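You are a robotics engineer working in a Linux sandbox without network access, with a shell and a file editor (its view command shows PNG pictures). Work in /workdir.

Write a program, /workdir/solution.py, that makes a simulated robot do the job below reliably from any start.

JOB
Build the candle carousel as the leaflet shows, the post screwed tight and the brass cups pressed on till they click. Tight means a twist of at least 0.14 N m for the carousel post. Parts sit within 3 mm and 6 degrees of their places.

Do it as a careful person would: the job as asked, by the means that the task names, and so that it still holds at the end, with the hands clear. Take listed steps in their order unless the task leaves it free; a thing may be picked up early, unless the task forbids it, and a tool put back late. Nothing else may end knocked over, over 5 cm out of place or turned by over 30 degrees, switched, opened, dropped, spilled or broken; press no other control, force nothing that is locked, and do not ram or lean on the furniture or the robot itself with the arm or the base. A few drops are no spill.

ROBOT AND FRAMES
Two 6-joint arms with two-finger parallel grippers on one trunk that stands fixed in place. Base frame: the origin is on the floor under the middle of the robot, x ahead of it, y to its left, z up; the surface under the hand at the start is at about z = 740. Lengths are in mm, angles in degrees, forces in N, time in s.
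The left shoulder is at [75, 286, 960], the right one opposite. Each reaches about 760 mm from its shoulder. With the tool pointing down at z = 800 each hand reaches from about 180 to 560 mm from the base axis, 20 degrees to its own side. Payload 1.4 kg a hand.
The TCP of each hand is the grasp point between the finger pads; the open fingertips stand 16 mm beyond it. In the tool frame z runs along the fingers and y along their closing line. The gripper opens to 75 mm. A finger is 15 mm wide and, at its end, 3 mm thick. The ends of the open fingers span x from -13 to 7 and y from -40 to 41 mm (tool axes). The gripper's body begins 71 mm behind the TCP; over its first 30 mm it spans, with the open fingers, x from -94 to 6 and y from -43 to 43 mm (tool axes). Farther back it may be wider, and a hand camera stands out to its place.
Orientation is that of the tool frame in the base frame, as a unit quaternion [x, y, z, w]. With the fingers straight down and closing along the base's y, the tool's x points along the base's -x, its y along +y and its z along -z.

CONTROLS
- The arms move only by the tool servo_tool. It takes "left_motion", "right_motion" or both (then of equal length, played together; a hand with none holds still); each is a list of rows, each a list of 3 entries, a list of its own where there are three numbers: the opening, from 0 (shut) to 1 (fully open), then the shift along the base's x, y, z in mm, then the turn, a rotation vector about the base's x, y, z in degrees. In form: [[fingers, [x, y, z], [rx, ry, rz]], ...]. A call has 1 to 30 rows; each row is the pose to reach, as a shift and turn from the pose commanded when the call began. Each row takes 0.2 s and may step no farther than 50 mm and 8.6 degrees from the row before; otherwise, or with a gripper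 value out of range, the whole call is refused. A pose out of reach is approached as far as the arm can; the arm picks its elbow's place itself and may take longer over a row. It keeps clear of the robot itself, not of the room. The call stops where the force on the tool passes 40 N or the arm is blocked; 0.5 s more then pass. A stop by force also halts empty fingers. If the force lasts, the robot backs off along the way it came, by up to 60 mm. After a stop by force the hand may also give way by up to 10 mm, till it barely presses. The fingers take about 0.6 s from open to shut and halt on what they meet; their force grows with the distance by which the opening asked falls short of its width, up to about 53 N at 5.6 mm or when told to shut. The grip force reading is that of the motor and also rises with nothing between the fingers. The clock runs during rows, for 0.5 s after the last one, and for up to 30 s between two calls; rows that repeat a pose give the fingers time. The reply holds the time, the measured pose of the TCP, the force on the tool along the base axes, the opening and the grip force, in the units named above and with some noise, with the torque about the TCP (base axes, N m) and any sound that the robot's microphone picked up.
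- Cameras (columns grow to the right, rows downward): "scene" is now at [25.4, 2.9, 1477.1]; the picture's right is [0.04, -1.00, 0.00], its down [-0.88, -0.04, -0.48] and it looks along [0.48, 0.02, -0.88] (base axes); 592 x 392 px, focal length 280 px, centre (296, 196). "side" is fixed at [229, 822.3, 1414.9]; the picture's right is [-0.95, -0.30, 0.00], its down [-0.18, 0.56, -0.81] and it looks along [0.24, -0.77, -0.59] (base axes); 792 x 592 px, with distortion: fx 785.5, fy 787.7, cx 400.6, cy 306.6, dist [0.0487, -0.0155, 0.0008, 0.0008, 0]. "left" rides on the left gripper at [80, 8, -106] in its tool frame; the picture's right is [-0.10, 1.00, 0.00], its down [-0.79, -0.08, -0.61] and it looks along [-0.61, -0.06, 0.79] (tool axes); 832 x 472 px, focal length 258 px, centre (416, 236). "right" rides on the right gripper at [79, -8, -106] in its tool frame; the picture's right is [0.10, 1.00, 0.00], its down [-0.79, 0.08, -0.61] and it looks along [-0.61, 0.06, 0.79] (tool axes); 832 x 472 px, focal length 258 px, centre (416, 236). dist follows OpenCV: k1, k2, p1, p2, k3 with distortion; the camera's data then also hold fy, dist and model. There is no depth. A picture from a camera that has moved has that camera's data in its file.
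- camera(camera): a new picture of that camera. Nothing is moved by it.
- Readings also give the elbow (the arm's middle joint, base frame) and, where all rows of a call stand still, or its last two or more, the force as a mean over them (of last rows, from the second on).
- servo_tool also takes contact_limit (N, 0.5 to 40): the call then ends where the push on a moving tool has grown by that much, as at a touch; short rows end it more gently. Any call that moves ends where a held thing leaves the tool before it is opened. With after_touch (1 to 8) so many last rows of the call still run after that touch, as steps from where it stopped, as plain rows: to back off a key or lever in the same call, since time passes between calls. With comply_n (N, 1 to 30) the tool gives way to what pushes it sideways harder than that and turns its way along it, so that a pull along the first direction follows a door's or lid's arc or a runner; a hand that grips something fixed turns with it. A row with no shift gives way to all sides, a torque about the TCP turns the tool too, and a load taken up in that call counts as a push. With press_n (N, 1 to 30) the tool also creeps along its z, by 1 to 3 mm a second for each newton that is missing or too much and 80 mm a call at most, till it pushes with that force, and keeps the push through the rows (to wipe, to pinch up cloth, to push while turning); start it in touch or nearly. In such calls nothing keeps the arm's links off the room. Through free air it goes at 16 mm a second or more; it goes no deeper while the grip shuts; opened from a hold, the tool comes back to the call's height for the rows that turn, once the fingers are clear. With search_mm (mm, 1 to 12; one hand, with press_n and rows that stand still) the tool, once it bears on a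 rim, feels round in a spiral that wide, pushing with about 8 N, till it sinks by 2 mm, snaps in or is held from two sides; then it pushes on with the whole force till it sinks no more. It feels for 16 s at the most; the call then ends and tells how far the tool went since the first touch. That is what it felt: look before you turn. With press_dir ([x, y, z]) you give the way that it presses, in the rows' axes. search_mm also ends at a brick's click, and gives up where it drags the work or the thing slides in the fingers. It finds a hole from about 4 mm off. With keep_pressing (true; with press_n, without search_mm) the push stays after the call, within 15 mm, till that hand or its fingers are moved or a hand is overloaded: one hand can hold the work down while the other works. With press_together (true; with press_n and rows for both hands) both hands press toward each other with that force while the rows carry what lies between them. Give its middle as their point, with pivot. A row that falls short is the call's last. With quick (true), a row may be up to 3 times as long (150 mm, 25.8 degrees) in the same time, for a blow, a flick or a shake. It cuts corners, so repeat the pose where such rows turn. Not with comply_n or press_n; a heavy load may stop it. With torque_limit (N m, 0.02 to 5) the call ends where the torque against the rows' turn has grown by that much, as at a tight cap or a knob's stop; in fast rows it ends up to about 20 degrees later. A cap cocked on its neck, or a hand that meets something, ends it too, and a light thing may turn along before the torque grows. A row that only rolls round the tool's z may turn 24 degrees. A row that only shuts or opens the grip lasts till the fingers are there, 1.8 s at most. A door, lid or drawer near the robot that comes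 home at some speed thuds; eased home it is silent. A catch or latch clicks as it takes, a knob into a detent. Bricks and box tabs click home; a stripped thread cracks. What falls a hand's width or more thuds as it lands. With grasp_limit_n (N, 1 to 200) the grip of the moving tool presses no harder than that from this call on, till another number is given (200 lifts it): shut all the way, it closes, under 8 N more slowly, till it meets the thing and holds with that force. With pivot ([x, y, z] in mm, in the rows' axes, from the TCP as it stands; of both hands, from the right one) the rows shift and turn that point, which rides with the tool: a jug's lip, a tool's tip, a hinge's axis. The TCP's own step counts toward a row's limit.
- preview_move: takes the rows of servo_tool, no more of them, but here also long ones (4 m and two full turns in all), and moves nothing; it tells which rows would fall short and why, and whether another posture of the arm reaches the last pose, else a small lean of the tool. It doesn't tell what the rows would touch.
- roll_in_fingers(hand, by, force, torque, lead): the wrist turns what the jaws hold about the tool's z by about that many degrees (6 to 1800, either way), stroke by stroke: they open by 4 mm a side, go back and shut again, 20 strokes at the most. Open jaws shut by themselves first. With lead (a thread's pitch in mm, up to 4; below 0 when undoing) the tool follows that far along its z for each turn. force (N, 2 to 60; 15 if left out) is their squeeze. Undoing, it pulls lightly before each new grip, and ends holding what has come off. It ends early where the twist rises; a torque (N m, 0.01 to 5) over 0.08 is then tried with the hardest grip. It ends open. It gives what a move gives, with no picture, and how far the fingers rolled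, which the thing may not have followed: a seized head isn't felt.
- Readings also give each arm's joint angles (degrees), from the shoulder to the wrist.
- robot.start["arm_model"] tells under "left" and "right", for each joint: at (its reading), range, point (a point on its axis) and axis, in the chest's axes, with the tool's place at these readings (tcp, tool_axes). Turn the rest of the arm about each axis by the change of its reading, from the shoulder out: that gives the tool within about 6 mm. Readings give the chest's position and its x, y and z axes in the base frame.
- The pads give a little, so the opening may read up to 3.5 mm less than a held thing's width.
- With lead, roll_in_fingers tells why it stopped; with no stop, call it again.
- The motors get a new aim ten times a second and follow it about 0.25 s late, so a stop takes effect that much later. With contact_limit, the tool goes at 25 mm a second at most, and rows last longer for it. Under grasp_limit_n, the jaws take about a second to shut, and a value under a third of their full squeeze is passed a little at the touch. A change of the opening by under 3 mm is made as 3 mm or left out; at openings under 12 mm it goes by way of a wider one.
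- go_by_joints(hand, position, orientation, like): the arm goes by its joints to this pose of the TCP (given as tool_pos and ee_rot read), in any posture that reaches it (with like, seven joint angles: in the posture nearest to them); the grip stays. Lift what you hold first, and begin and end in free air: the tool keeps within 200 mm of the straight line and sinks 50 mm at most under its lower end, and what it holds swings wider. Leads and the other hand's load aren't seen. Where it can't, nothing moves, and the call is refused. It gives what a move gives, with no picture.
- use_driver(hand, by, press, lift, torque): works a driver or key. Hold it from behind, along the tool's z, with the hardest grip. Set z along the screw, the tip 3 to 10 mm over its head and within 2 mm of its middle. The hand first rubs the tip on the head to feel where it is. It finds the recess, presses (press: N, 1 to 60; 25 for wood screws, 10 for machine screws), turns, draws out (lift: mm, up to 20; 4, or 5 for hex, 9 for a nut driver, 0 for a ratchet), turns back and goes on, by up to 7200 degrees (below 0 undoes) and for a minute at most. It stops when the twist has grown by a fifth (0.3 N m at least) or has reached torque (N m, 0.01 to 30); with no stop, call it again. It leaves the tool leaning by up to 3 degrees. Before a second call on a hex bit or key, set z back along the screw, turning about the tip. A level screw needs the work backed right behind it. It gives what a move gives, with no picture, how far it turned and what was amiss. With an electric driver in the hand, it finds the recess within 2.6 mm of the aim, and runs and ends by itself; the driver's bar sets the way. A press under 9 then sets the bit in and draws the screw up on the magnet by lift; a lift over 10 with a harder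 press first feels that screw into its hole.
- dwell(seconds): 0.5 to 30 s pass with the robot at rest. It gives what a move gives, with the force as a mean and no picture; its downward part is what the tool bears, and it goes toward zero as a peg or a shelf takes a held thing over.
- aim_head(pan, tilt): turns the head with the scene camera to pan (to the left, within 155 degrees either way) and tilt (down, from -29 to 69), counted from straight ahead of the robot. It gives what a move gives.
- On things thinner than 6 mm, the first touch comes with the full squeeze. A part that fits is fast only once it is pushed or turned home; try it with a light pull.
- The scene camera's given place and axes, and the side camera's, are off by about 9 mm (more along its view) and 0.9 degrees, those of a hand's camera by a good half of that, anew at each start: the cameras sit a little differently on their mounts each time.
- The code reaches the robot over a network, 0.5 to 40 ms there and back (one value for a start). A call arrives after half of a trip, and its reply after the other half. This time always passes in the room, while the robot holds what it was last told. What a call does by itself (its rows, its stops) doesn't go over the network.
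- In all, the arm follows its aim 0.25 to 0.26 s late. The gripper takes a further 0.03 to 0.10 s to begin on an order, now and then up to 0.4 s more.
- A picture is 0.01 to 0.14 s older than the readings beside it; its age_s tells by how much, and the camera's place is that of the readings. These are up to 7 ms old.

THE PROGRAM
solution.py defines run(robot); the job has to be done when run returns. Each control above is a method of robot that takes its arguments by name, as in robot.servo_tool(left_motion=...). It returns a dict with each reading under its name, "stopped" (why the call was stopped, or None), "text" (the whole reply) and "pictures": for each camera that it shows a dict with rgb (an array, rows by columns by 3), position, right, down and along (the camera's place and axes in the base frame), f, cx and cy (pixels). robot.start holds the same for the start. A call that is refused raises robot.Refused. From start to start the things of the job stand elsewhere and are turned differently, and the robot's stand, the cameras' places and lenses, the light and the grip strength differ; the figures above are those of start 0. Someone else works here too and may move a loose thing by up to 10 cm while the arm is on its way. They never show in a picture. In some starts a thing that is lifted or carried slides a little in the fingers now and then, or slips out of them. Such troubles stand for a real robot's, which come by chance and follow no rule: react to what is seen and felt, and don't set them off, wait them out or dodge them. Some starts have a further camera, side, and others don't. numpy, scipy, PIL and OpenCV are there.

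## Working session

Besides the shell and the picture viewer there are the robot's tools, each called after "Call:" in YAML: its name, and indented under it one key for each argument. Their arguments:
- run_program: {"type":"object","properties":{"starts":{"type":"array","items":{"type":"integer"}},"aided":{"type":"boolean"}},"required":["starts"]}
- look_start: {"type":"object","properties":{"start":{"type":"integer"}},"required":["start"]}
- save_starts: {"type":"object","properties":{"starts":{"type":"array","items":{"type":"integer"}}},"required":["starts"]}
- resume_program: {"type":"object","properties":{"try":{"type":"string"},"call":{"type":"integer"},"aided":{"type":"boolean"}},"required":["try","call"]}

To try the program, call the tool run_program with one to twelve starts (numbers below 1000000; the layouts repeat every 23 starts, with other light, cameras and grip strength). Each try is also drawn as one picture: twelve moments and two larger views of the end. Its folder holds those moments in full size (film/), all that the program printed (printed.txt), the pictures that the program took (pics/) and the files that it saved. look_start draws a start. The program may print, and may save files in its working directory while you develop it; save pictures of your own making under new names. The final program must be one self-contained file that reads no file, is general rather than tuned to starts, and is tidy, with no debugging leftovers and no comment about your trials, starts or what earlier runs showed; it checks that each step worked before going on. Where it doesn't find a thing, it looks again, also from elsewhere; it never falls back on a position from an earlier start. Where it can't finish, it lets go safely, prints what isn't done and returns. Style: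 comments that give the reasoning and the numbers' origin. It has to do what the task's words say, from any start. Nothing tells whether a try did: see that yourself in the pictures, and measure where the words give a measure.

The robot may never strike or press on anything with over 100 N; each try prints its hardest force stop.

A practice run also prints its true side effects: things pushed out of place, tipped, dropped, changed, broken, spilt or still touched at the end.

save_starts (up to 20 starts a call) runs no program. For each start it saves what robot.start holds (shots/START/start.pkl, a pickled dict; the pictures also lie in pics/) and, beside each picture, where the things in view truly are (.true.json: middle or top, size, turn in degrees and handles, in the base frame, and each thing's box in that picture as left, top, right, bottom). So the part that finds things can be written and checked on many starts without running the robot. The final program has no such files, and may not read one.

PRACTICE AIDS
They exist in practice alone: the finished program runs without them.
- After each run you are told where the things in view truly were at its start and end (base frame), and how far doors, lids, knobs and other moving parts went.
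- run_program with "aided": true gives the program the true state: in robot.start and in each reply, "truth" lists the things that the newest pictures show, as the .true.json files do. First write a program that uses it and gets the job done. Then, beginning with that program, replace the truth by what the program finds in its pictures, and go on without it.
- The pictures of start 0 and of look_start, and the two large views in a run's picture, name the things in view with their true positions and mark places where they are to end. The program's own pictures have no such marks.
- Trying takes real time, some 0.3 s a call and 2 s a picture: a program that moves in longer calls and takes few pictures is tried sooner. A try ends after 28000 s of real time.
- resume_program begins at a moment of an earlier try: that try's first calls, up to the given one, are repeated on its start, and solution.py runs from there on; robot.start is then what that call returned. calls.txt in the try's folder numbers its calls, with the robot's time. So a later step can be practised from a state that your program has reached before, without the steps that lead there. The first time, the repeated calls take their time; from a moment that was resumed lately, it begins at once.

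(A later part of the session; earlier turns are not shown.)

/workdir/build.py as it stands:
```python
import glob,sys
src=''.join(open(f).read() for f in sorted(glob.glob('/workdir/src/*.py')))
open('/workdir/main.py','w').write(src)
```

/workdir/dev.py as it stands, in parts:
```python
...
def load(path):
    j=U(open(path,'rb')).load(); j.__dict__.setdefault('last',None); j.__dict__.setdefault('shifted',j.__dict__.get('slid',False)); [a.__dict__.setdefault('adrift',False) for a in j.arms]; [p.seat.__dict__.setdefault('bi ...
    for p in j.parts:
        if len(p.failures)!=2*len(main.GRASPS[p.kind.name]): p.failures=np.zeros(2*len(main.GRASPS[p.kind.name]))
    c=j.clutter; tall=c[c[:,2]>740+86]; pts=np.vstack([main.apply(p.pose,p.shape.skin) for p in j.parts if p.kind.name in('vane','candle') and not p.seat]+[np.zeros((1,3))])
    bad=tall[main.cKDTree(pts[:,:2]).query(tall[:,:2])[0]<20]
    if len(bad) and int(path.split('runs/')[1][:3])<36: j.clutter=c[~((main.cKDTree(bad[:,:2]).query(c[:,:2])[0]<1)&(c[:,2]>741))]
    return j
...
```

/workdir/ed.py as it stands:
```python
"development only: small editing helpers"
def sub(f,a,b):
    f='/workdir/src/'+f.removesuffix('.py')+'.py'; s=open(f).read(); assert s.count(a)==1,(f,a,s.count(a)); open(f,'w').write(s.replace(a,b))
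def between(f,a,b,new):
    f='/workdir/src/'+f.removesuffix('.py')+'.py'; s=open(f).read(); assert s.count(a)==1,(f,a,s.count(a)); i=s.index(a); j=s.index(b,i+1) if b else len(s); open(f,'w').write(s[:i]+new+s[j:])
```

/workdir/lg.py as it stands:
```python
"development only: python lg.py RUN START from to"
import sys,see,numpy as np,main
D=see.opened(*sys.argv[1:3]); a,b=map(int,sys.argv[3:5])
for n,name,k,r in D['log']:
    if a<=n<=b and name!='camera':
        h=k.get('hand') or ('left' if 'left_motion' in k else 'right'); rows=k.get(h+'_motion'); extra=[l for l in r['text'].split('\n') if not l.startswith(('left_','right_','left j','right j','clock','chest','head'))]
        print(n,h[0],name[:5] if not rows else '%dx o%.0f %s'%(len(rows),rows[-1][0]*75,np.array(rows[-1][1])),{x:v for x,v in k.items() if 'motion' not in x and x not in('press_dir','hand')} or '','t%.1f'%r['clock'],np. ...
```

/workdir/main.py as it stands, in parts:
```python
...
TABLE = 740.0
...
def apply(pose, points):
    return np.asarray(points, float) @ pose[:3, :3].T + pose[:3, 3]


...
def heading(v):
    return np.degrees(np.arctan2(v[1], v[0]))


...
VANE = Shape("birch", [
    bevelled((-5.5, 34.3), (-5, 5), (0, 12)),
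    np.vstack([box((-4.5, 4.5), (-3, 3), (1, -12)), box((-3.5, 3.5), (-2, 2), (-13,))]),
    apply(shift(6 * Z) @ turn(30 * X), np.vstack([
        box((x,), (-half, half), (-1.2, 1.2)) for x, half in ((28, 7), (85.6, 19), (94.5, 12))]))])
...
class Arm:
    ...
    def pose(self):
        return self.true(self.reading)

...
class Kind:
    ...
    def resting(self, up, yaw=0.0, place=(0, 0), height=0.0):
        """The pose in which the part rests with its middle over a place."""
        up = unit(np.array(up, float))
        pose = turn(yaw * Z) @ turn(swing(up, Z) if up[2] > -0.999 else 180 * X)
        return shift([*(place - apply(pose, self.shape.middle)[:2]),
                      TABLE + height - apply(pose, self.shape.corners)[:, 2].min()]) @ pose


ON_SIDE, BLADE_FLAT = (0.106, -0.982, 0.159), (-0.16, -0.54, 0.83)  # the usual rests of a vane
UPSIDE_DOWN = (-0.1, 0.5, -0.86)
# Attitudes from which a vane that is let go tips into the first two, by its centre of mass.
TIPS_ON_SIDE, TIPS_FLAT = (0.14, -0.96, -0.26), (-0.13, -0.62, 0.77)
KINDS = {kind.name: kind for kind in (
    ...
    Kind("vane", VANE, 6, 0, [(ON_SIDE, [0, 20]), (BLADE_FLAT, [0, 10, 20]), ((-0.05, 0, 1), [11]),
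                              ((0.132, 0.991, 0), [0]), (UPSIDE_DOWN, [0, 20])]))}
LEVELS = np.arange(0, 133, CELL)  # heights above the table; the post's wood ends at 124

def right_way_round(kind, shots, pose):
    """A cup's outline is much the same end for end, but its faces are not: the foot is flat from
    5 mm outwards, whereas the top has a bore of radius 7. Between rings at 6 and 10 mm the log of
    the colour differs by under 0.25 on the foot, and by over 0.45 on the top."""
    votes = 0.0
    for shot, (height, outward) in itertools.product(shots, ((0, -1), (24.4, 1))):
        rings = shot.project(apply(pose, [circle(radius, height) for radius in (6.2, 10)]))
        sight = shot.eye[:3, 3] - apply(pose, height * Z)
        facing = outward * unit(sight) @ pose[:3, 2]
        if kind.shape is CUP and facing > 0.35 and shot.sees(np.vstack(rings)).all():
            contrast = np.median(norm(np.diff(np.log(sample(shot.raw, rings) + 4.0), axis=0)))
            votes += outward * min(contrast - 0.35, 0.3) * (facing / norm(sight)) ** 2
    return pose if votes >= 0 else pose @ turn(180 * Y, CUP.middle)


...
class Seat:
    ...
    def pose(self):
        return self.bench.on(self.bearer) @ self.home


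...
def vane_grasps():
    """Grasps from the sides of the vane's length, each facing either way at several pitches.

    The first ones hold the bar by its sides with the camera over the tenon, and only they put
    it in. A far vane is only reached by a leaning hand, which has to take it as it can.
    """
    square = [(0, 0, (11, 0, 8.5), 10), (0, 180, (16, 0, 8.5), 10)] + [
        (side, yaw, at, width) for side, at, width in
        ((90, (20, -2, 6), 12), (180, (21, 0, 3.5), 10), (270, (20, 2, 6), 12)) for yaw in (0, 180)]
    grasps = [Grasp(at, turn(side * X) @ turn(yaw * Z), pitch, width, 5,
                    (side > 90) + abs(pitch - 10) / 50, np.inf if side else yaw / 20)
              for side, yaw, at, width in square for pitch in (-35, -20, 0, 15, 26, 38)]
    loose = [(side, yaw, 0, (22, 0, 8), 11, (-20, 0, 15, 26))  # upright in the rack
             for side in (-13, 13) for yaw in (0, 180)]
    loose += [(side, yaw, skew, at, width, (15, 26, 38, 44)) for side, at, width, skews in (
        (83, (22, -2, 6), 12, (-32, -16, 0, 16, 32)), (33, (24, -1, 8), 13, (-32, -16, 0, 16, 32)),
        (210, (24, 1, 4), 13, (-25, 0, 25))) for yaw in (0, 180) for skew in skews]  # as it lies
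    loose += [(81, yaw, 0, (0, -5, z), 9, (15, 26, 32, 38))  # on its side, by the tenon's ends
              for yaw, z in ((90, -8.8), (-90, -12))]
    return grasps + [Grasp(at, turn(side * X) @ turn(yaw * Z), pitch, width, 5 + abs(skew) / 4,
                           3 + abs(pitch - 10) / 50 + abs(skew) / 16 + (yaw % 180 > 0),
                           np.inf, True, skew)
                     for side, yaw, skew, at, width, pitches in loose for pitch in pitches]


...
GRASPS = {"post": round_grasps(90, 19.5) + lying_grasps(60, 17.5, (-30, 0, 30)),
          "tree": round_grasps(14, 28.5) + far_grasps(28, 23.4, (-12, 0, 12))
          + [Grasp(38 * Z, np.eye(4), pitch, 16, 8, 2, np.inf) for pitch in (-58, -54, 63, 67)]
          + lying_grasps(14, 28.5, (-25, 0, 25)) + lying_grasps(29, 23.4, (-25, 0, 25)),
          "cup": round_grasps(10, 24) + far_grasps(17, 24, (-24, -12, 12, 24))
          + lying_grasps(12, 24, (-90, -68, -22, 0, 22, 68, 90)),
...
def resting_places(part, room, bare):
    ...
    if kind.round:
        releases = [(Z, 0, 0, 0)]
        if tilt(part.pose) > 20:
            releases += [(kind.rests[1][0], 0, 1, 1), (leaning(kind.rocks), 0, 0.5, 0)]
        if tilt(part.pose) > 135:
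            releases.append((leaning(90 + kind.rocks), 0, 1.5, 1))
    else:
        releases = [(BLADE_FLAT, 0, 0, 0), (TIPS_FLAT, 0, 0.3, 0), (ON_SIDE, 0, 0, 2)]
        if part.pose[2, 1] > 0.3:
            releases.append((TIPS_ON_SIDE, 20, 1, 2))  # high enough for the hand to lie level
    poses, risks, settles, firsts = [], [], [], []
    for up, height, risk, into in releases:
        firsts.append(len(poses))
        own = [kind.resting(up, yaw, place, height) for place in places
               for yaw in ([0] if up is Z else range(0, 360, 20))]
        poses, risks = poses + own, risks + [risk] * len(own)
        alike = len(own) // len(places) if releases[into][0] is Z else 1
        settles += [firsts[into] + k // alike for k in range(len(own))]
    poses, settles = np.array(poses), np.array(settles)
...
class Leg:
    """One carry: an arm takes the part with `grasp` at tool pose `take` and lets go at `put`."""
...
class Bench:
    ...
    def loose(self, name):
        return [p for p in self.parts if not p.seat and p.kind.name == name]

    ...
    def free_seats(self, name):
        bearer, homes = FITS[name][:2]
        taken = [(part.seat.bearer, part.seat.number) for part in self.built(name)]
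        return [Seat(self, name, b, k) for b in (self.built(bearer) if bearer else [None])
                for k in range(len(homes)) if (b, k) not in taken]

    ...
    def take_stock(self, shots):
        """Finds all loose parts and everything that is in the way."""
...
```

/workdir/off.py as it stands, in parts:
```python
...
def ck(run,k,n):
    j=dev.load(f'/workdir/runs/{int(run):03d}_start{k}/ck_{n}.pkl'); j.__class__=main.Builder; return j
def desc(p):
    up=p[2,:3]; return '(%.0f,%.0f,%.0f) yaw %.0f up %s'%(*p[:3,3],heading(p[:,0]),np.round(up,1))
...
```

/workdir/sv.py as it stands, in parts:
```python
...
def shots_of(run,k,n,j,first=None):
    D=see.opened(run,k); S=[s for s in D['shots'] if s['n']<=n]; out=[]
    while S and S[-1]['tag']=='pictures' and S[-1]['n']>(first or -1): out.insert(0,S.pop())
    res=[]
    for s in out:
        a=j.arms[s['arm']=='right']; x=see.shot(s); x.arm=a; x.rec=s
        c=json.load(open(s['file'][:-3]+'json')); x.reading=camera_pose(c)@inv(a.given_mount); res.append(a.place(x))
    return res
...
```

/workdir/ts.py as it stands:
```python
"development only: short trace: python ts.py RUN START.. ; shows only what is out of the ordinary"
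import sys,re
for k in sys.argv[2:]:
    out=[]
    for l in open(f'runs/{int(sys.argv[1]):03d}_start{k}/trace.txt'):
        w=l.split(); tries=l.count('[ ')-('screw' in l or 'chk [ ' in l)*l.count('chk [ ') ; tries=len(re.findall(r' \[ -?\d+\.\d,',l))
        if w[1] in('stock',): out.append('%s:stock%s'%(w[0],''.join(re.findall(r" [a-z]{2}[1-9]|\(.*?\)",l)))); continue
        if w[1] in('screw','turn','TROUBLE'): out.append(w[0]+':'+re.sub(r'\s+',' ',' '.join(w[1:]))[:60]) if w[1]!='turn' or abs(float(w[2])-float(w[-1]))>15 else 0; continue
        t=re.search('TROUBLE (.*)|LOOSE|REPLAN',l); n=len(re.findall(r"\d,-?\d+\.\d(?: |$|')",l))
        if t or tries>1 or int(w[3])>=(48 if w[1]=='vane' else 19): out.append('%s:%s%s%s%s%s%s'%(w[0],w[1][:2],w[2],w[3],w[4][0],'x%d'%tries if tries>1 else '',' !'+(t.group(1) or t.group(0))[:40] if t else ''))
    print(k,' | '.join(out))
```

```bash
cd /workdir; python ts.py 42 35; head -1 runs/042_start35/trace.txt | cut -c1-1200; python lg.py 42 35 781 792 160 | cut -c1-260
```

```text
35 765:cul6=x6 !a cup does not go into its seat | 917:stock tr1 cu4 ca4 hu1 va6('tree', 100)('cup', 94)('cup', 92) | 925:trr55> !something keeps the fingers from a tree | 967:stock tr1 cu4 ca4 hu1 va6('tree', 100)('cup', 90)('cup', 91) | 967:trl50> | 988:trl27> | 1005:trl3= !a tree is not where it was | 1038:stock tr1 cu4 ca4 hu1 va6('tree', 99)('cup', 88)('cup', 92) | 1038:trr27> | 1153:cur6= !REPLAN | 1160:cur19> !REPLAN | 1180:cul4= !a cup is not where it was | 1217:stock cu2 ca4 hu1 va6('cup', 92) | 1241:cul20> | 1287:car5= !TEST drop of a candle | 1330:stock ca4 hu1 va6 | 1330:car5= !TEST drop of a candle | 1373:stock ca4 hu1 va6('candle', 88) | 1373:car5=x4 | 1497:car21> | 1540:hul5= !TEST drop of a hub | 1582:stock hu1 va6 | 1610:val3= !TEST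 drop of a vane | 1653:stock va5 | 1682:stock va6 | 1682:val174> | 1704:val3= !TEST drop of a vane | 1746:stock va5 | 1775:stock va5 | 1775:val3=x2 | 1998:TROUBLE no hand can bring a vane to its seat | 2029:stock va2 | 2029:TROUBLE no hand can bring a vane to its seat | 2060:stock va2 | 2075:var22> !REPLAN | 2078:var132> | 2099:val3= !REPLAN | 2102:val2= !LOOSE | 2156:stock va1 | 2185:stock va2 | 2202:val3= !the fingers closed to 0.0 mm on a vane | 2243:stock va1 | 2272:stock va2 | 2272:val5> !a vane is not where it was | 2308:stock va1 | 2337:stock va2 | 2337:val2= !LOOSE | 2391:stock | 2420:stock va1 | 2420:TROUBLE no hand can bring a vane to its seat | 2451:stock | 2480:stock | 2480:TROUBLE no loose vane is in sight | 2511:stock | 2540:stock | 2540:TROUBLE no loose vane is in sight | 2571:stock va1 | 2600:stock va1 | 2600:TROUBLE no hand can bring a vane to its seat
765 cup l 6 =4.6 11s w23.7 -1.9,-0.4,43.1' -2.1,-0.6,12.8' [ 0.8,-0.0,6.0 0.8,-0.0,6.2 0.5,0.3,6.5 2.2,0.1,5.4' 0.7,0.5,5.2 -2.4,2.5,3.2 -3.6,1.7,3.1' ] P7! 21 -8.2,3.9,-3.8 -3.9,0.9,0.6 -5.9,3.6,20.4' 0.2,1.5,16.6' [ 1.3,-0.6,6.8 1.6,-0.1,6.9 -2.6,1.0,5.4 -3.2,1.6,4.8' -0.9,0.4,4.0 -0.4,0.9,3.8 -1.0,0.0,3.9 -1.2,0.4,4.2' -0.2,1.4,4.5 -0.3,1.4,4.5 -1.3,0.0,4.1 ] -1.3,0.0,4.1 -1.2,0.2,4.2 -0.6,0.8,24.4' 0.9,0.1,16.8' [ 0.4,-1.9,5.9 0.7,-1.4,5.9 -2.2,-0.2,4.4 -3.0,0.4,3.7' -1.9,0.8,1.8 -2.3,0.6,1.5' ] P5! 18 -6.7,2.6,-3.7 -2.2,-0.4,0.0 -4.4,2.4,22.0' 1.2,-0.8,18.0' [ 1.2,-1.0,5.6 1.0,-1.1,5.7 1.6,-0.1,5.7 0.7,-0.0,5.2' 0.1,-2.0,5.2 0.8,-0.8,5.1 0.4,-1.6,5.5 0.7,-0.5,5.2' 3.0,-0.7,5.2 2.9,-1.1,5.5 1.7,-1.6,5.4 ] 1.7,-1.6,5.4 2.0,-1.4,5.6 0.5,-0.8,21.5' 1.0,-1.1,18.4' [ -2.2,1.7,4.4 -2.2,1.9,3.7 -1.9,0.9,3.0 -2.4,0.6,1.8' ] P9! 28 -7.7,5.3,-7.9 -1.0,2.7,-0.4 -4.8,4.2,20.0' 1.6,1.1,17.3' [ 3.2,-0.9,5.6 3.4,-0.6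,5.3 3.2,-1.0,5.4 3.0,0.0,5.0' 2.5,-1.2,5.1 3.3,0.8,5.0 2.4,-1.4,5.1 2.4,-1.3,5.0' 3.2,-0.1,5.3 0.4,0.1,4.9 -0.1,0.3,3.5 -0.5,0.3,3.3' ] P5! 9 -5.5,3.0,-3.1 -0.5,2.1,0.3 -6.7,3.9,22.7' TROUBLE a cup does not go into its seat
782 l 6x o0 [ 0.7  0.8 -9.1]  t1531.6 [368.  151.6 781.6] F [-3.5  2.3  6.9] Mz -0.04 w 23.7 
783 l 3x o0 [-0.3  0.5  0.1]  t1532.8 [368.  151.6 781.8] F [-1.8  0.1  3.3] Mz -0.01 w 23.7 
784 l 3x o0 [-2.4  0.6  0.3]  t1533.9 [367.6 151.9 782.1] F [ 1.6 -1.4 -0.5] Mz -0.01 w 23.7 
786 l 3x o0 [-3.1  0.3  0.2]  t1535.4 [365.7 152.7 781.7] F [1.4 0.6 0.1] Mz 0.01 w 23.7 
787 l 3x o0 [-1.   2.9 -0.5]  t1536.5 [362.6 154.6 779.8] F [ 1.2 -0.2 -0.4] Mz 0.0 w 23.7 
789 l 2x o0 [0. 0. 0.] {'grasp_limit_n': 200} t1537.8 [362.5 154.5 779.7] F [ 1.  -0.8 -0.4] Mz 0.01 w 23.7 
790 l 6x o0 [-50.   22.4 -32.4]  t1539.5 [359.7 155.9 774.9] F [ 1.5 -0.2  8.5] Mz 0.05 w 23.7 
791 l 3x o0 [-18.6   8.4  -7.9]  t1540.6 [358.  156.1 774.1] F [ 1.5 -0.4 12.7] Mz 0.03 w 23.7 
792 l 3x o0 [-18.8   8.4  -6.5]  t1541.5 [357.6 156.1 773.8] F [ 1.4 -0.1 13. ] Mz -0.03 w 23.7 left hand out of reach, approached as far as the arm can: row 2 (row 2: the arm would meet the robot's body; short by 10.0 mm and 2.0 degrees)
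```

View /workdir/runs/042_start35/film.png

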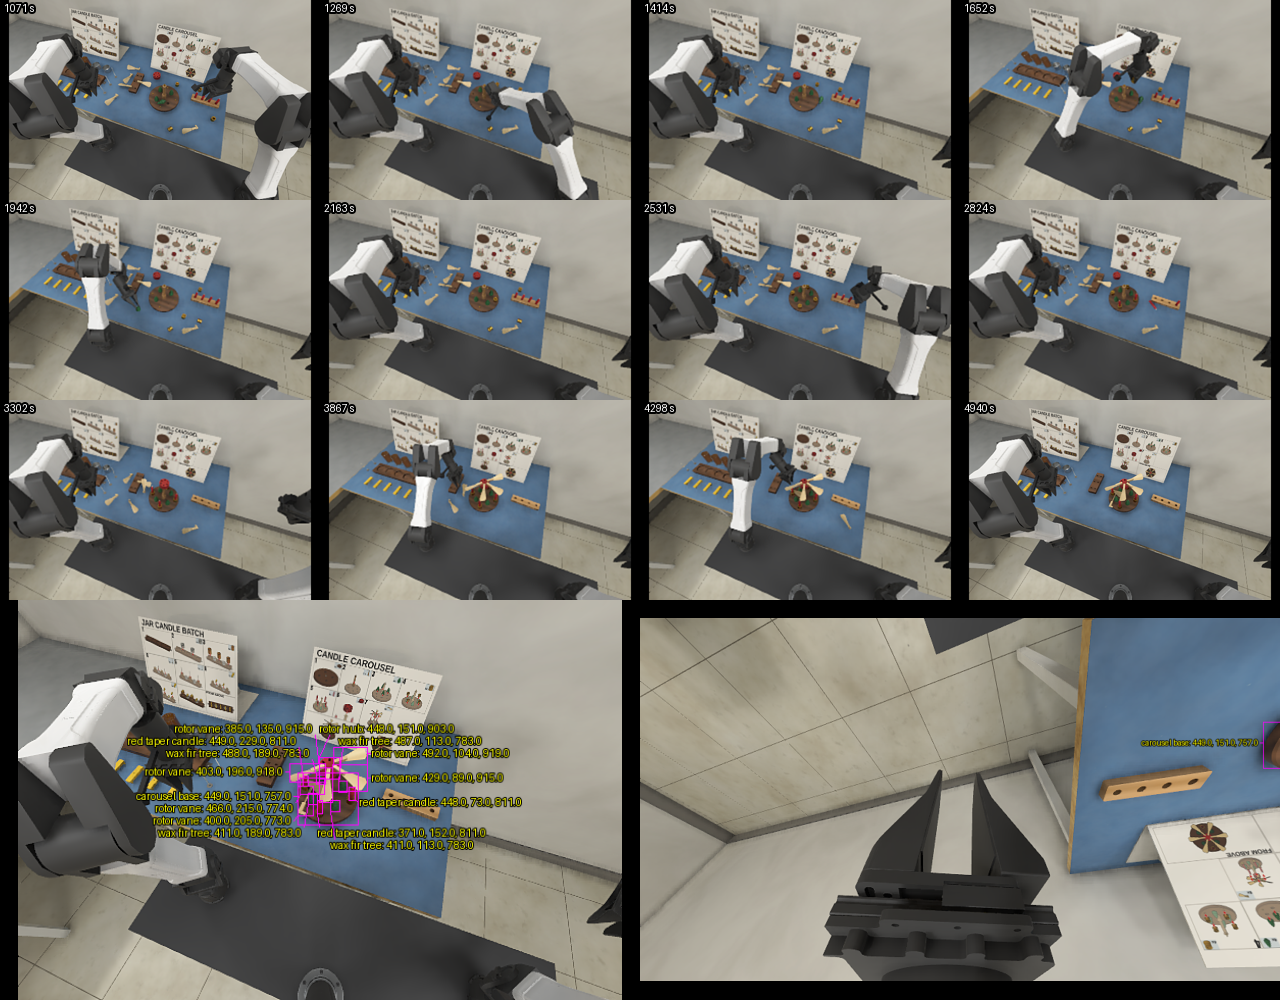

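```bash
cd /workdir && grep -E '^(1[5-9]|2[0-3])[0-9][0-9] (vane|turn|hub)' runs/042_start35/trace.txt | sed -E 's/(.{95}).{40,}(.{110})$/\1 ... \2/'; cat see.py | head -30
```

```text
1540 hub l 5 =2.2 0s w55.2 TROUBLE TEST drop of a hub
1582 hub l 3 =3.6 0s w55.2 0.5,3.9,46.3' 0.5,-1.7,32.0' [ -0.8,0.3,17.6 -0.3,0.8,17.4 0.1,0.5,1 ... .4,9.9' ] -0.7,-0.4,9.9 -1.9,-1.7,3.7 -1.9,-1.6,0.0 -1.9,-1.6,0.0 P2 0 -1.9,-1.6,0.0 chk [-0.1 -0.   0.3] 1.00
1610 vane l 3 =2.4 2s w9.0 TROUBLE TEST drop of a vane
1682 vane l 174 >15.6 4s w8.1
1704 vane l 3 =2.4 2s w9.3 TROUBLE TEST drop of a vane
1775 vane l 3 =2.4 2s w9.3 -1.7,-0.3,39.8' 2.2,-0.5,22.8' [ -1.1,-0.0,11.1 -0.6,0.4,11.1' -1.6, ... .0,0.5,7.3 0.1,-0.2,6.5' ] 0.1,-0.2,6.5 0.4,0.1,-0.3 0.4,0.1,-0.3 P1 -1 0.4,0.1,-0.3 chk [ 0.6 -0.   1.1] 1.00
1816 vane r 15 >5.4 7s w11.4
1835 vane l 3 =2.7 1s w9.0 -1.1,-0.5,43.8' 3.0,0.8,22.5' [ -1.0,1.1,12.2 -1.1,2.4,12.6' 1.0,0.6 ... .3' 0.0,-0.4,6.0 0.4,0.1,5.5' ] 0.4,0.1,5.5 1.1,0.7,-0.6 1.1,0.7,-0.6 P1 0 1.1,0.7,-0.6 chk [0.6 0.9 0.8] 0.97
1865 turn -70 True got -69
1874 vane l 19 >7.5 8s w11.1
1893 vane l 3 =4.0 1s w9.3 -1.9,-0.1,44.4' -0.9,-0.9,17.5' [ -0.6,-0.2,12.7 -0.4,-1.1,12.8' -0. ... .4,6.8' ] -1.2,-0.4,6.8 -1.0,-0.2,2.2 -0.7,-1.3,0.6 -0.7,-1.3,0.6 P2 0 -0.7,-1.3,0.6 chk [ 0.6 -0.4  0.9] 0.97
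1925 turn -60 True got -58
1934 vane l 22 >8.1 7s w11.1
1949 vane r 15 >5.2 4s w11.1
1966 vane l 3 =2.6 1s w9.3 -4.5,-3.3,46.9' 0.4,-0.2,19.1' [ -0.5,0.4,10.1 -0.9,-0.2,10.5' -1.3,-0.1,7.8 -0.8,-0.2,7.0' ] -0.8,-0.2,7.0 -1.1,-1.5,1.3 -1.1,-1.5,1.3 P1 1 -1.1,-1.5,1.3 chk [ 0.5 -0.1  0.6] 0.91
1990 turn -50 True got -51
2060 vane l 25 >18.6 10s w11.1
2075 vane r 22 >8.4 6s REPLAN w22.2
2078 vane r 132 >11.2 7s w13.8
2099 vane l 3 =2.5 2s REPLAN w20.4
2102 vane l 2 =2.9 1s w9.0 -4.4,-0.9,39.5' 0.5,-0.3,22.6' [ -2.0,-0.2,9.5 -1.7,-0.0,9.3' -1.3,-0.7,4.3 -0.5,-0.3,4.1' ] -0.5,-0.3,4.1 0.2,-0.4,0.8 0.2,-0.4,0.8 P1 2 0.2,-0.4,0.8 chk [-0.8 -0.2  0.1] 0.01 LOOSE TROUBLE a vane is not in its seat
2185 vane l 9 >5.2 6s w9.0
2202 vane l 3 =2.7 1s w0.0 TROUBLE the fingers closed to 0.0 mm on a vane
2272 vane l 5 >14.1 3s w20.1 TROUBLE a vane is not where it was
2337 vane l 2 =3.5 1s w9.0 -1.8,2.9,26.7' 0.9,3.2,25.0' [ -0.6,-0.6,8.6 0.5,1.3,9.3' -0.5,1.1,1.7 0.1,1.4,1.6' ] 0.1,1.4,1.6 0.1,1.4,1.6 0.1,1.4,1.6 chk [-0.6 -0.2 -0.7] 0.12 LOOSE TROUBLE a vane is not in its seat
"development only: python see.py RUN START n1 n2 .. -> v/a.png with overlays; no numbers lists the shots"
import sys,glob,pickle,os,cv2,numpy as np,main,vw
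np.set_printoptions(precision=1,suppress=True,linewidth=190)
def opened(run,k):
    d=f'/workdir/runs/{int(run):03d}_start{k}'; D=pickle.load(open(d+'/dev.pkl','rb')); F=sorted(glob.glob(d+'/pics/*.png'),key=lambda f:int(os.path.basename(f).split('_')[0]))
    for s,f in zip(D['shots'][::-1],F[::-1]): s['file']=f
    D['by']={s['n']:s for s in D['shots']}; return D
def shot(s):
    S=main.Shot(dict(rgb=np.ascontiguousarray(cv2.imread(s['file'])[...,::-1]),f=s['f'],cx=s['centre'][0]+.5,cy=s['centre'][1]+.5),s['eye']); S.tool=s['tool']; S.width=s['width']; S.hidden=S.mask(main.gripper(S.width),S.tool,2); return S
def draw(S,fits,half=(110,90),z=2,at=None):
    c=np.int32(S.project(main.apply(S.tool,[0,0,12]) if at is None else at)); x0=int(np.clip(c[0]-half[0],0,832-2*half[0])); y0=int(np.clip(c[1]-half[1],0,472-2*half[1]))
    im=cv2.resize(np.ascontiguousarray(S.raw[y0:y0+2*half[1],x0:x0+2*half[0],::-1]),None,fx=z,fy=z,interpolation=cv2.INTER_CUBIC); im=np.uint8(255*(im/255)**.75)
    for shape,pose in fits:
        e=main.find_edges(S,shape,pose,2); uv=S.project(main.apply(pose,e[0]))
        for p,q,w in zip(uv,e[2],e[3]): cv2.circle(im,tuple(np.int32((p-[x0,y0]+.5)*z)),0,(0,255,0) if w>.2 and main.norm(p-q)<1.1 else (255,0,255),-1)
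    return im
if __name__=='__main__':
    o=dict(a.split('=') for a in sys.argv[1:] if '=' in a); A=[a for a in sys.argv[1:] if '=' not in a]; ims=[]; lab=[]
    if len(A)==2:
        for s in opened(*A)['shots']:
            if s['tag']!='pictures': print(s['n'],s['arm'][0],s['tag'],*['%s %.2f/%d %s'%(f['shape'],f['share'],f['count'],main.gap(f['pose'],f['prior'])) for f in s['fits']])
        sys.exit()
    k=A[1]
    for a in A[2:]:
        if ':' in a: k,a=a.split(':')
        s=opened(A[0],k)['by'][int(a)]; last={f['shape']:f for f in s['fits']}; h=int(o.get('h',90))
        ims.append(draw(shot(s),[] if 'raw' in o else [(getattr(main,n),f['pose']) for n,f in last.items() if n!='?'],(min(int(h*1.2),416),min(h,236)),float(o.get('z',2)))); lab.append(f'{k}:{a}')
    vw.montage(ims,int(o.get('c',3)),'v/a.png',lab)
```

```bash
cd /workdir && python see.py 42 35 | awk '($1>=2102 && $1<=2126) || ($1>=2337 && $1<=2362)' | cut -c1-250; python lg.py 42 35 2117 2126 100 | cut -c1-200
```

```text
2102 l as_planned VANE 0.85/91 [  4.7   0.8  -2.5   4.2 -14.5  -5.1] VANE 0.84/91 [  1.8   0.8  -2.4   4.3 -14.6  -5.2] VANE 0.44/104 [-3.1  2.2 -1.5 -2.2 -0.  -3.2]
2104 l as_planned VANE 0.92/83 [-4.4 -0.5 -0.4  0.7 -1.5  1.3]
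2107 l as_planned VANE 0.80/102 [ 0.6 -0.7 -1.  -0.7  0.2 -0. ]
2114 l observe VANE 0.71/34 [-0.4  0.1 -3.1  4.  -1.2 -0.3] BASE 0.94/247 [0.5 0.4 2.3 0.1 0.2 0.3] BASE 0.94/248 [0.5 0.4 2.4 0.1 0.3 0.3] SLOTTED_HUB 0.96/337 [ 0.4  0.6  0.3  2.6 -3.8  0.7] SLOTTED_HUB 0.17/323 [-0.3  0.5 -0.7  0.6 -0.8 -1.1]
2116 l observe VANE 0.71/34 [-0.3 -0.1 -3.1  4.1 -1.1 -0.2] BASE 0.95/251 [ 0.4 -0.  -0.2  0.  -0.1 -0.1] SLOTTED_HUB 0.96/358 [ 0.2  0.8  0.5  2.6 -3.7  0.1] SLOTTED_HUB 0.13/355 [-0.1  0.5 -0.8  0.3 -1.4 -1.9]
2118 l observe VANE 0.92/26 [-0.1 -0.1 -0.2  0.3  0.1 -0. ] BASE 0.91/241 [-0.1 -0.3 -0.1 -0.   0.  -0.1] SLOTTED_HUB 0.94/369 [ 0.2  0.6  0.6  2.5 -3.8  0.1] SLOTTED_HUB 0.16/357 [-0.7  0.7 -0.4  0.9  0.3  0.8]
2120 l observe VANE 0.84/25 [ 0.  -0.2 -0.5  0.5 -0.1  0.1] BASE 0.93/247 [-0.2 -0.5  0.1 -0.   0.  -0.1] SLOTTED_HUB 0.95/375 [ 0.1  0.7  0.6  2.5 -3.7  0.1] SLOTTED_HUB 0.15/369 [-0.6  0.5 -0.4 -0.2  0.   1.5]
2125 l install BASE 0.93/255 [ 0.1  0.8 -0.2  0.1  0.   0.1] SLOTTED_HUB 0.85/356 [ 0.4  0.9  0.3  2.4 -3.2 -0.1] SLOTTED_HUB 0.13/349 [-0.5  0.7 -0.3  0.7 -0.  -1.9] VANE 0.01/75 [ 0.  -0.  -0.8 -0.2  0.1  0.1]
2339 l as_planned VANE 0.92/83 [ 0.1 -1.5 -1.3 -1.8 -1.5  0.4]
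2342 l as_planned VANE 0.88/97 [ 0.8  0.4 -1.4 -0.5 -0.6 -0.2]
2350 l observe VANE 0.50/30 [ 0.4  1.   0.8 -0.1 -0.   0. ] VANE 0.87/31 [  2.2   4.6 -14.3  18.1  -5.7   0.8] VANE 0.50/30 [ 0.3  0.6  1.7 -0.5  0.1  0.1] BASE 0.93/242 [0.8 0.7 1.5 0.2 0.2 0.2] BASE 0.93/244 [0.7 0.7 1.5 0.3 0.3 0.3] SLOTTED_HUB 0.
2352 l observe VANE 0.81/31 [ 0.1  0.1 -0.9  1.2 -0.2  0.1] BASE 0.89/316 [ 0.2 -0.6 -0.  -0.1 -0.1 -0.2] SLOTTED_HUB 0.90/312 [ 0.7  0.7 -0.7  3.1 -3.   0.3] SLOTTED_HUB 0.17/310 [-0.7 -0.6 -0.3  0.1 -0.  -0.1]
2354 l observe VANE 0.88/25 [-0.2 -0.3  1.4 -1.7  0.8 -0.1] BASE 0.92/327 [-0.6 -1.9  0.4  0.  -0.1 -0.2] SLOTTED_HUB 0.94/332 [ 0.6  0.7 -0.4  2.9 -3.   0.2] SLOTTED_HUB 0.15/338 [-0.7 -0.6 -0.1 -0.3 -0.2 -0.6]
2356 l observe VANE 0.96/26 [-0.1 -0.2  0.8 -0.7  0.5 -0. ] BASE 0.90/320 [ 0.1  0.  -0.4 -0.   0.  -0.1] SLOTTED_HUB 0.94/339 [ 0.6  0.7 -0.6  3.  -3.   0.1] SLOTTED_HUB 0.15/349 [-1.2 -0.9  0.3 -0.3  0.7 -2. ]
2360 l install BASE 0.88/306 [-0.5  0.5  0.1  0.1  0.1  0.1] SLOTTED_HUB 0.77/323 [ 0.4  0.8 -0.5  2.7 -3.3 -0. ] SLOTTED_HUB 0.14/315 [-1.3 -0.4  0.8 -0.  -0.1 -2.6] VANE 0.12/67 [-5.   1.8 -0.6 -0.2 -0.7 -6. ]
2117 l 6x o0 [ -1.3  -0.8 -12.1]  t3988.4 [455.8 181.  952.8] F [ 1.9  0.5 -0.1] Mz -0.03 w 9.0 
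2119 l 3x o0 [-0.6  0.3 -6.1]  t3989.8 [456.4 180.4 947.7] F [ 1.2 -0.3 -0.7] Mz 0.0 w 9.0 
2121 l 3x o0 [-0.1 -0.1 -5.1]  t3991.1 [457.5 180.4 944.6] F [0.9 0.2 2. ] Mz -0.06 w 9.0 
2122 l 1x o0 [1.2 0.2 1.9]  t3991.9 [457.1 180.4 945.1] F [-2.9  0.8 -1.7] Mz -0.01 w 9.0 
2123 l 2x o20 [0. 0. 0.] {'grasp_limit_n': 200} t3993.1 [457.5 180.2 945.4] F [-0.4  0.  -0.7] Mz 0.0 w 20.1 
2124 l 6x o20 [-1.9  0.6 39.9]  t3994.8 [455. 181. 984.] F [-1.2 -0.4 -0.8] Mz -0.01 w 20.1 
2126 l 1x o20 [-0.9 -2.5  0.8]  t3995.8 [454.6 179.7 984.5] F [ 2.5 -0.3  1.8] Mz -0.03 w 20.1 
```

```bash
cd /workdir && python see.py 42 35 2107 2114 2120 2125 2342 2350 2356 2360 h=80 z=2 c=4
```

```text
(no output)
```

View /workdir/v/a.png

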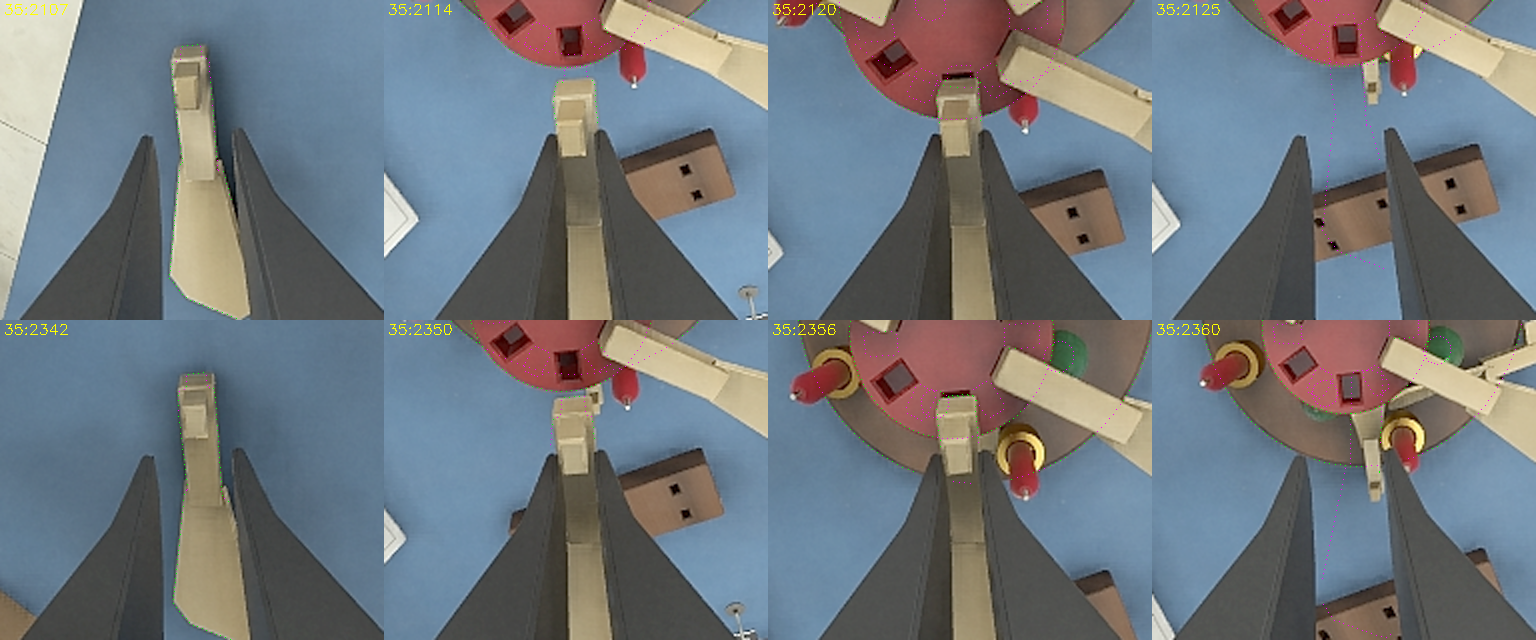

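```bash
cd /workdir && export OMP_NUM_THREADS=1 OPENBLAS_NUM_THREADS=1 && cat sv.py | head -30; cat > t2.py <<'E'
from off import *
for n in(1653,1682,1704,1775,1998,2029,2060,2075,2078,2099,2102,2185,2202,2272,2337):
    try: j=ck(42,35,n)
    except Exception as e: continue
    print(n,[desc(p.pose) for p in j.loose('vane') if n>1990 or n<1700 and 0 or p.pose[1,3]<330],j.fallen if n==1998 else '')
E
python t2.py
```

```text
"development only: python sv.py RUN START N [from]: redoes the survey that ended at call N"
from off import *
import see,sys
def shots_of(run,k,n,j,first=None):
    D=see.opened(run,k); S=[s for s in D['shots'] if s['n']<=n]; out=[]
    while S and S[-1]['tag']=='pictures' and S[-1]['n']>(first or -1): out.insert(0,S.pop())
    res=[]
    for s in out:
        a=j.arms[s['arm']=='right']; x=see.shot(s); x.arm=a; x.rec=s
        c=json.load(open(s['file'][:-3]+'json')); x.reading=camera_pose(c)@inv(a.given_mount); res.append(a.place(x))
    return res
import json
if __name__=='__main__':
    run,k,n=sys.argv[1:4]; j=ck(run,k,n); S=shots_of(run,k,int(n),j); t=time.time(); j.take_stock(S); print(len(S),'%.1fs'%(time.time()-t))
    for p in j.parts: print(p.kind.name,'built' if p.seat else '',desc(p.pose))
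    plot(j)
1682 ['(327,-94,745) yaw 125 up [ 0.1 -1.   0.1]'] 
1704 ['(327,-94,745) yaw 125 up [ 0.1 -1.   0.1]'] 
1775 ['(326,-94,746) yaw 125 up [ 0.1 -1.   0.1]'] 
1998 ['(351,358,751) yaw -125 up [ 0.   0.2 -1. ]'] {'vane', 'tree', 'cup', 'post', 'candle', 'hub'}
2029 ['(352,358,750) yaw -125 up [ 0.   0.2 -1. ]', '(426,290,751) yaw 18 up [ 0.   0.2 -1. ]'] 
2060 ['(353,357,750) yaw -125 up [ 0.   0.3 -0.9]', '(427,291,752) yaw 18 up [-0.   0.4 -0.9]'] 
2075 ['(353,357,750) yaw -125 up [ 0.   0.3 -0.9]', '(465,-14,745) yaw -95 up [ 0.1 -1.   0.2]'] 
2078 ['(353,357,750) yaw -125 up [ 0.   0.3 -0.9]', '(475,-20,744) yaw -99 up [-0.  -0.2  1. ]'] 
2099 ['(353,357,750) yaw -125 up [ 0.   0.3 -0.9]', '(237,-60,752) yaw -63 up [-0.2 -0.5  0.8]'] 
2102 ['(353,357,750) yaw -125 up [ 0.   0.3 -0.9]', '(242,-60,750) yaw -66 up [-0.1 -0.3  0.9]'] 
2185 ['(350,360,751) yaw -125 up [-0.1 -0.2  1. ]', '(476,259,761) yaw -104 up [0. 0. 1.]'] 
2202 ['(346,-168,752) yaw 37 up [-0.2 -0.5  0.8]', '(476,259,761) yaw -104 up [0. 0. 1.]'] 
2272 ['(346,-167,751) yaw 39 up [-0.   0.2 -1. ]', '(476,259,760) yaw -104 up [0. 0. 1.]'] 
2337 ['(345,-168,750) yaw 38 up [-0.1 -0.2  1. ]', '(476,259,760) yaw -104 up [0. 0. 1.]'] 
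```

```bash
cd /workdir && export OMP_NUM_THREADS=1 OPENBLAS_NUM_THREADS=1 && cat > t2.py <<'E'
from main import *
np.set_printoptions(precision=2,suppress=True,linewidth=200)
for cx in(32,36):
    c=np.array([cx,0,5.2]); P=VANE.corners-c; out=[]
    for r in range(0,360,10):
        best=min((-(P@np.array([np.sin(p),-np.sin(np.radians(r))*np.cos(p),np.cos(np.radians(r))*np.cos(p)])).min(),np.sin(p)) for p in np.radians(np.arange(-30,30,.5)))
        out.append('%d:%.1f(%.2f)'%(r,*best))
    print(cx,*out)
E
python t2.py; python lg.py 42 35 2068 2078 60 | cut -c1-170; python see.py 42 35 2062 2065 2071 2077 2080 2101 h=110 z=1.3 c=6
```

```text
32 0:15.3(-0.10) 10:14.2(-0.14) 20:12.8(-0.17) 30:11.6(-0.17) 40:11.3(-0.14) 50:11.3(-0.08) 60:11.0(-0.01) 70:10.5(0.04) 80:9.7(0.10) 90:9.9(0.13) 100:11.1(0.14) 110:11.9(0.14) 120:12.2(0.13) 130:12.6(0.13) 140:12.5(0.12) 150:12.0(0.10) 160:11.3(0.09) 170:10.1(0.07) 180:8.7(0.05) 190:7.9(0.01) 200:7.9(0.00) 210:8.1(0.00) 220:8.0(0.00) 230:8.1(0.01) 240:9.0(0.04) 250:9.6(0.07) 260:9.8(0.10) 270:9.9(0.13) 280:11.0(0.14) 290:12.8(0.11) 300:14.3(0.09) 310:15.6(0.06) 320:16.2(0.03) 330:16.8(0.00) 340:16.8(-0.03) 350:16.2(-0.07)
36 0:14.9(-0.10) 10:13.7(-0.14) 20:12.2(-0.17) 30:10.9(-0.17) 40:10.8(-0.14) 50:11.0(-0.08) 60:10.9(-0.01) 70:10.7(0.04) 80:10.1(0.10) 90:10.4(0.13) 100:11.6(0.14) 110:12.4(0.14) 120:12.8(0.13) 130:13.1(0.13) 140:13.0(0.12) 150:12.5(0.10) 160:11.7(0.09) 170:10.4(0.07) 180:8.9(0.05) 190:8.0(0.01) 200:7.8(-0.04) 210:7.8(-0.10) 220:7.9(-0.05) 230:8.1(0.00) 240:9.2(0.03) 250:9.9(0.07) 260:10.2(0.10) 270:10.4(0.13) 280:11.5(0.13) 290:13.2(0.11) 300:14.7(0.08) 310:15.8(0.05) 320:16.3(0.03) 330:16.8(0.00) 340:16.6(-0.03) 350:16.0(-0.07)
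2068 l 3x o0 [ 0.4 -0.1 30.1]  t3874.7 [448.5 297.2 787.4] F [-0.2  0.2 -0.8] Mz 0.0 w 11.1 
2069 l 30x o0 [ -27.  -350.7  -10.5]  t3881.6 [421.9 -54.7 781.7] F [0.8 1.7 0.2] Mz -0.01 w 11.4 
2071 l 5x o0 [32.6 16.  -1.9]  t3883.2 [454.6 -41.4 779. ] F [ 0.2 -0.7  0.9] Mz 0.0 w 11.4 
2072 l 6x o0 [ -0.4  -0.6 -16.9]  t3884.9 [455.6 -40.3 764.9] F [-1.5  1.9  1.2] Mz 0.0 w 11.4 
2073 l 1x o0 [1.4 1.7 2.8]  t3885.7 [457.  -37.2 763.2] F [ 0.5 -1.9 -1. ] Mz 0.08 w 11.4 
2074 l 2x o20 [0. 0. 0.] {'grasp_limit_n': 200} t3886.8 [457.  -37.6 763. ] F [ 0.  -1.1 -0.5] Mz 0.02 w 20.4 
2075 l 10x o20 [-33.3 -18.8  12.9]  t3889.3 [422.7 -56.  775.6] F [ 1.3 -0.8 -1.6] Mz -0.07 w 20.4 
2076 l 26x o20 [-194.8  485.7  202. ]  t3901.0 [229.9 431.4 977.2] F [3.3 1.  0.7] Mz -0.04 w 20.4 
2077 r 18x o22 [ 228.7  392.9 -142.7]  t3905.2 [458.7 -36.6 840.9] F [-0.5  0.1  0.5] Mz 0.0 w 22.2 Traceback (most recent call last):
  File "/workdir/see.py", line 26, in <module>
    s=opened(A[0],k)['by'][int(a)]; last={f['shape']:f for f in s['fits']}; h=int(o.get('h',90))
      ~~~~~~~~~~~~~~~~~~~~^^^^^^^^
KeyError: 2071
```

```bash
cd /workdir && export OMP_NUM_THREADS=1 OPENBLAS_NUM_THREADS=1 && cat > t2.py <<'E'
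import glob,pickle,collections
from main import *
H=collections.Counter(); odd=[]
for f in sorted(glob.glob('runs/03[3-9]_start*/dev.pkl')+glob.glob('runs/04*_start*/dev.pkl')):
    D=pickle.load(open(f,'rb'))
    for s in D['shots']:
        F=[x for x in s['fits'] if x['shape']=='VANE']
        if F and s['tag'] in('as_planned','take'):
            x=max(F,key=lambda x:x['share']); up=x['pose'][2,:3]; r=np.degrees(np.arctan2(-up[1],up[2])); low=apply(x['pose'],VANE.corners)[:,2].min()-TABLE
            H[int(r//5*5),low>6]+=1
            if 8<r<24 and low<6: odd.append((f[5:16],s['n'],int(r),round(x['share'],2)))
for k in(0,1): print(sorted((int(a),v) for (a,b),v in H.items() if b==k))
print(odd)
E
python t2.py
```

```text
[(-170, 4), (5, 2), (10, 6), (15, 6), (20, 2), (25, 12), (30, 7), (35, 143), (40, 40), (45, 1), (50, 3), (70, 4), (75, 94), (80, 133), (85, 1), (90, 1)]
[(-10, 1), (-5, 27), (0, 23)]
[('033_start1/', 1000, 10, np.float64(0.96)), ('033_start1/', 1003, 16, np.float64(0.55)), ('033_start1/', 1065, 22, np.float64(0.53)), ('042_start35', 2078, 13, np.float64(0.9)), ('042_start35', 2080, 11, np.float64(0.86)), ('042_start35', 2083, 13, np.float64(0.86)), ('042_start35', 2102, 17, np.float64(0.85)), ('042_start35', 2104, 16, np.float64(0.92)), ('042_start35', 2107, 16, np.float64(0.8)), ('042_start35', 2187, 9, np.float64(0.95)), ('042_start35', 2190, 9, np.float64(0.68)), ('042_start35', 2205, 19, np.float64(0.85)), ('042_start35', 2208, 14, np.float64(0.75)), ('042_start35', 2339, 14, np.float64(0.92)), ('042_start35', 2342, 15, np.float64(0.88))]
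```

```bash
cd /workdir && export OMP_NUM_THREADS=1 OPENBLAS_NUM_THREADS=1 && cat > e.py <<'E'
from ed import *
sub('f_parts','UPSIDE_DOWN = (-0.1, 0.5, -0.86)','UPSIDE_DOWN = (0, 0.2, -0.98)')
sub('f_parts','''((0.132, 0.991, 0), [0]), (UPSIDE_DOWN, [0, 20])]))}''','''(UPSIDE_DOWN, [0, 20]), ((-0.04, 0.66, -0.75), [0]),
                              ((0.132, 0.991, 0), [0])]))}''')
between('f_parts','def right_way_round','    votes = 0.0','''def right_way_round(kind, shots, pose):
    """Turns a pose over if the part only looks the same that way up.

    A vane cannot lie rolled by 7 to 22 degrees, but one that is upside down seems to.
    A cup's foot is flat from 5 mm outwards, whereas its top has a bore of radius 7. Between rings
    at 6 and 10 mm the log of the colour differs by under 0.25 on the foot, over 0.45 on the top.
    """
    if kind.shape is VANE and 7 < heading([pose[2, 2], -pose[2, 1]]) < 22:
        middle = apply(pose, VANE.middle)
        return kind.resting(UPSIDE_DOWN, heading(pose[:, 0]), middle[:2],
                            20 * (middle[2] > TABLE + 22))
''')
sub('h_plan','''        (210, (24, 1, 4), 13, (-25, 0, 25))) for yaw''','''        (192, (24, 0, 4), 11, (-25, 0, 25))) for yaw''')
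sub('h_plan','''              for yaw, z in ((90, -8.8), (-90, -12))]
''','''              for yaw, z in ((90, -8.8), (-90, -12))]
    loose += [(side, yaw, 0, (0, 0, -8.8), 9, (0,))  # the same upside down, to roll it over
              for side in (143, 149, 155, 161, 190) for yaw in (90, -90)]
''')
sub('h_plan','''        if part.pose[2, 1] > 0.3:
            releases.append((TIPS_ON_SIDE, 20, 1, 2))  # high enough for the hand to lie level
''','''        if part.pose[2, 1] > 0.1:
            releases += [(TIPS_ON_SIDE, 0, 1, 2), (UPSIDE_DOWN, 0, 0, 4)]
''')
sub('f_parts','TIPS_ON_SIDE, TIPS_FLAT = (0.14, -0.96, -0.26)','TIPS_ON_SIDE, TIPS_FLAT = (0.14, -0.93, -0.34)')
E
python e.py && python build.py && cat > t2.py <<'E'
import glob,pickle,collections,re
from main import *
N=0
for f in sorted(glob.glob('runs/0[234]*_start*/dev.pkl')):
    try: D=pickle.load(open(f,'rb'))
    except Exception: continue
    N+=1; last=None; prev=None
    for n,name,k,r in D['log']:
        if name!='servo_tool': continue
        h='left' if 'left_motion' in k else 'right'
        if k.get('grasp_limit_n') in(15,30): last=(n,r['clock'],np.array(r[h+'_tool_pos']),r[h+'_gripper_width'])
        if r.get('stopped') and 'left the tool' in r['stopped'] and last: print(f[5:16],n,n-last[0],'%.1fs'%(r['clock']-last[1]),'w',last[3],np.round(r[h+'_tool_pos']-last[2]))
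print(N)
E
python t2.py; cat > t.py <<'E'
from off import *
import sv
for n in(2185,2272,2337):
    j=ck(42,35,n); S=sv.shots_of(42,35,n,j); j.take_stock(S); print(n,[desc(p.pose) for p in j.loose('vane')])
    for p in j.loose('vane'):
        t=time.time(); l=Leg(j,p,j.free_seats('vane'),True); print('  ',round(l.cost,1),l.arm.name,l.choice%len(GRASPS['vane']),desc(l.goal),round(time.time()-t))
print(len(GRASPS['vane']))
E
python t.py
```

```text
025_start6/ 307 2 3.8s w 23.8 [-11.  -6. 123.]
032_start2/ 269 1 1.9s w 23.8 [ 0. -0. 28.]
036_start13 197 2 3.4s w 27.9 [ 11.  22. 174.]
036_start19 411 2 3.1s w 23.3 [ 2.  1. 95.]
039_start23 868 2 4.4s w 11.4 [ 30. -43. 258.]
039_start27 307 2 5.9s w 23.6 [101. 171. 104.]
040_start37 918 1 1.5s w 26.8 [-7. -1. 11.]
59
2185 ['(351,358,753) yaw -125 up [-0.   0.2 -1. ]', '(476,259,761) yaw -104 up [0. 0. 1.]']
   16.7 left 32 (354,-29,753) yaw 140 up [ 0.   0.2 -1. ] 7
   13.8 left 5 (279,-101,752) yaw -63 up [-0.2 -0.5  0.8] 3
2272 ['(346,-168,751) yaw 40 up [ 0.   0.2 -1. ]', '(476,259,760) yaw -104 up [0. 0. 1.]']
   12.9 left 177 (320,-20,749) yaw -29 up [ 0.1 -0.9 -0.3] 7
   14.1 left 5 (259,-121,752) yaw -63 up [-0.2 -0.5  0.8] 3
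2337 ['(346,-166,757) yaw 38 up [-0.1  0.2 -1. ]', '(476,259,760) yaw -104 up [0. 0. 1.]']
   12.9 left 177 (320,-20,749) yaw -29 up [ 0.1 -0.9 -0.3] 9
   14.2 left 5 (259,-121,752) yaw -63 up [-0.2 -0.5  0.8] 4
186
```

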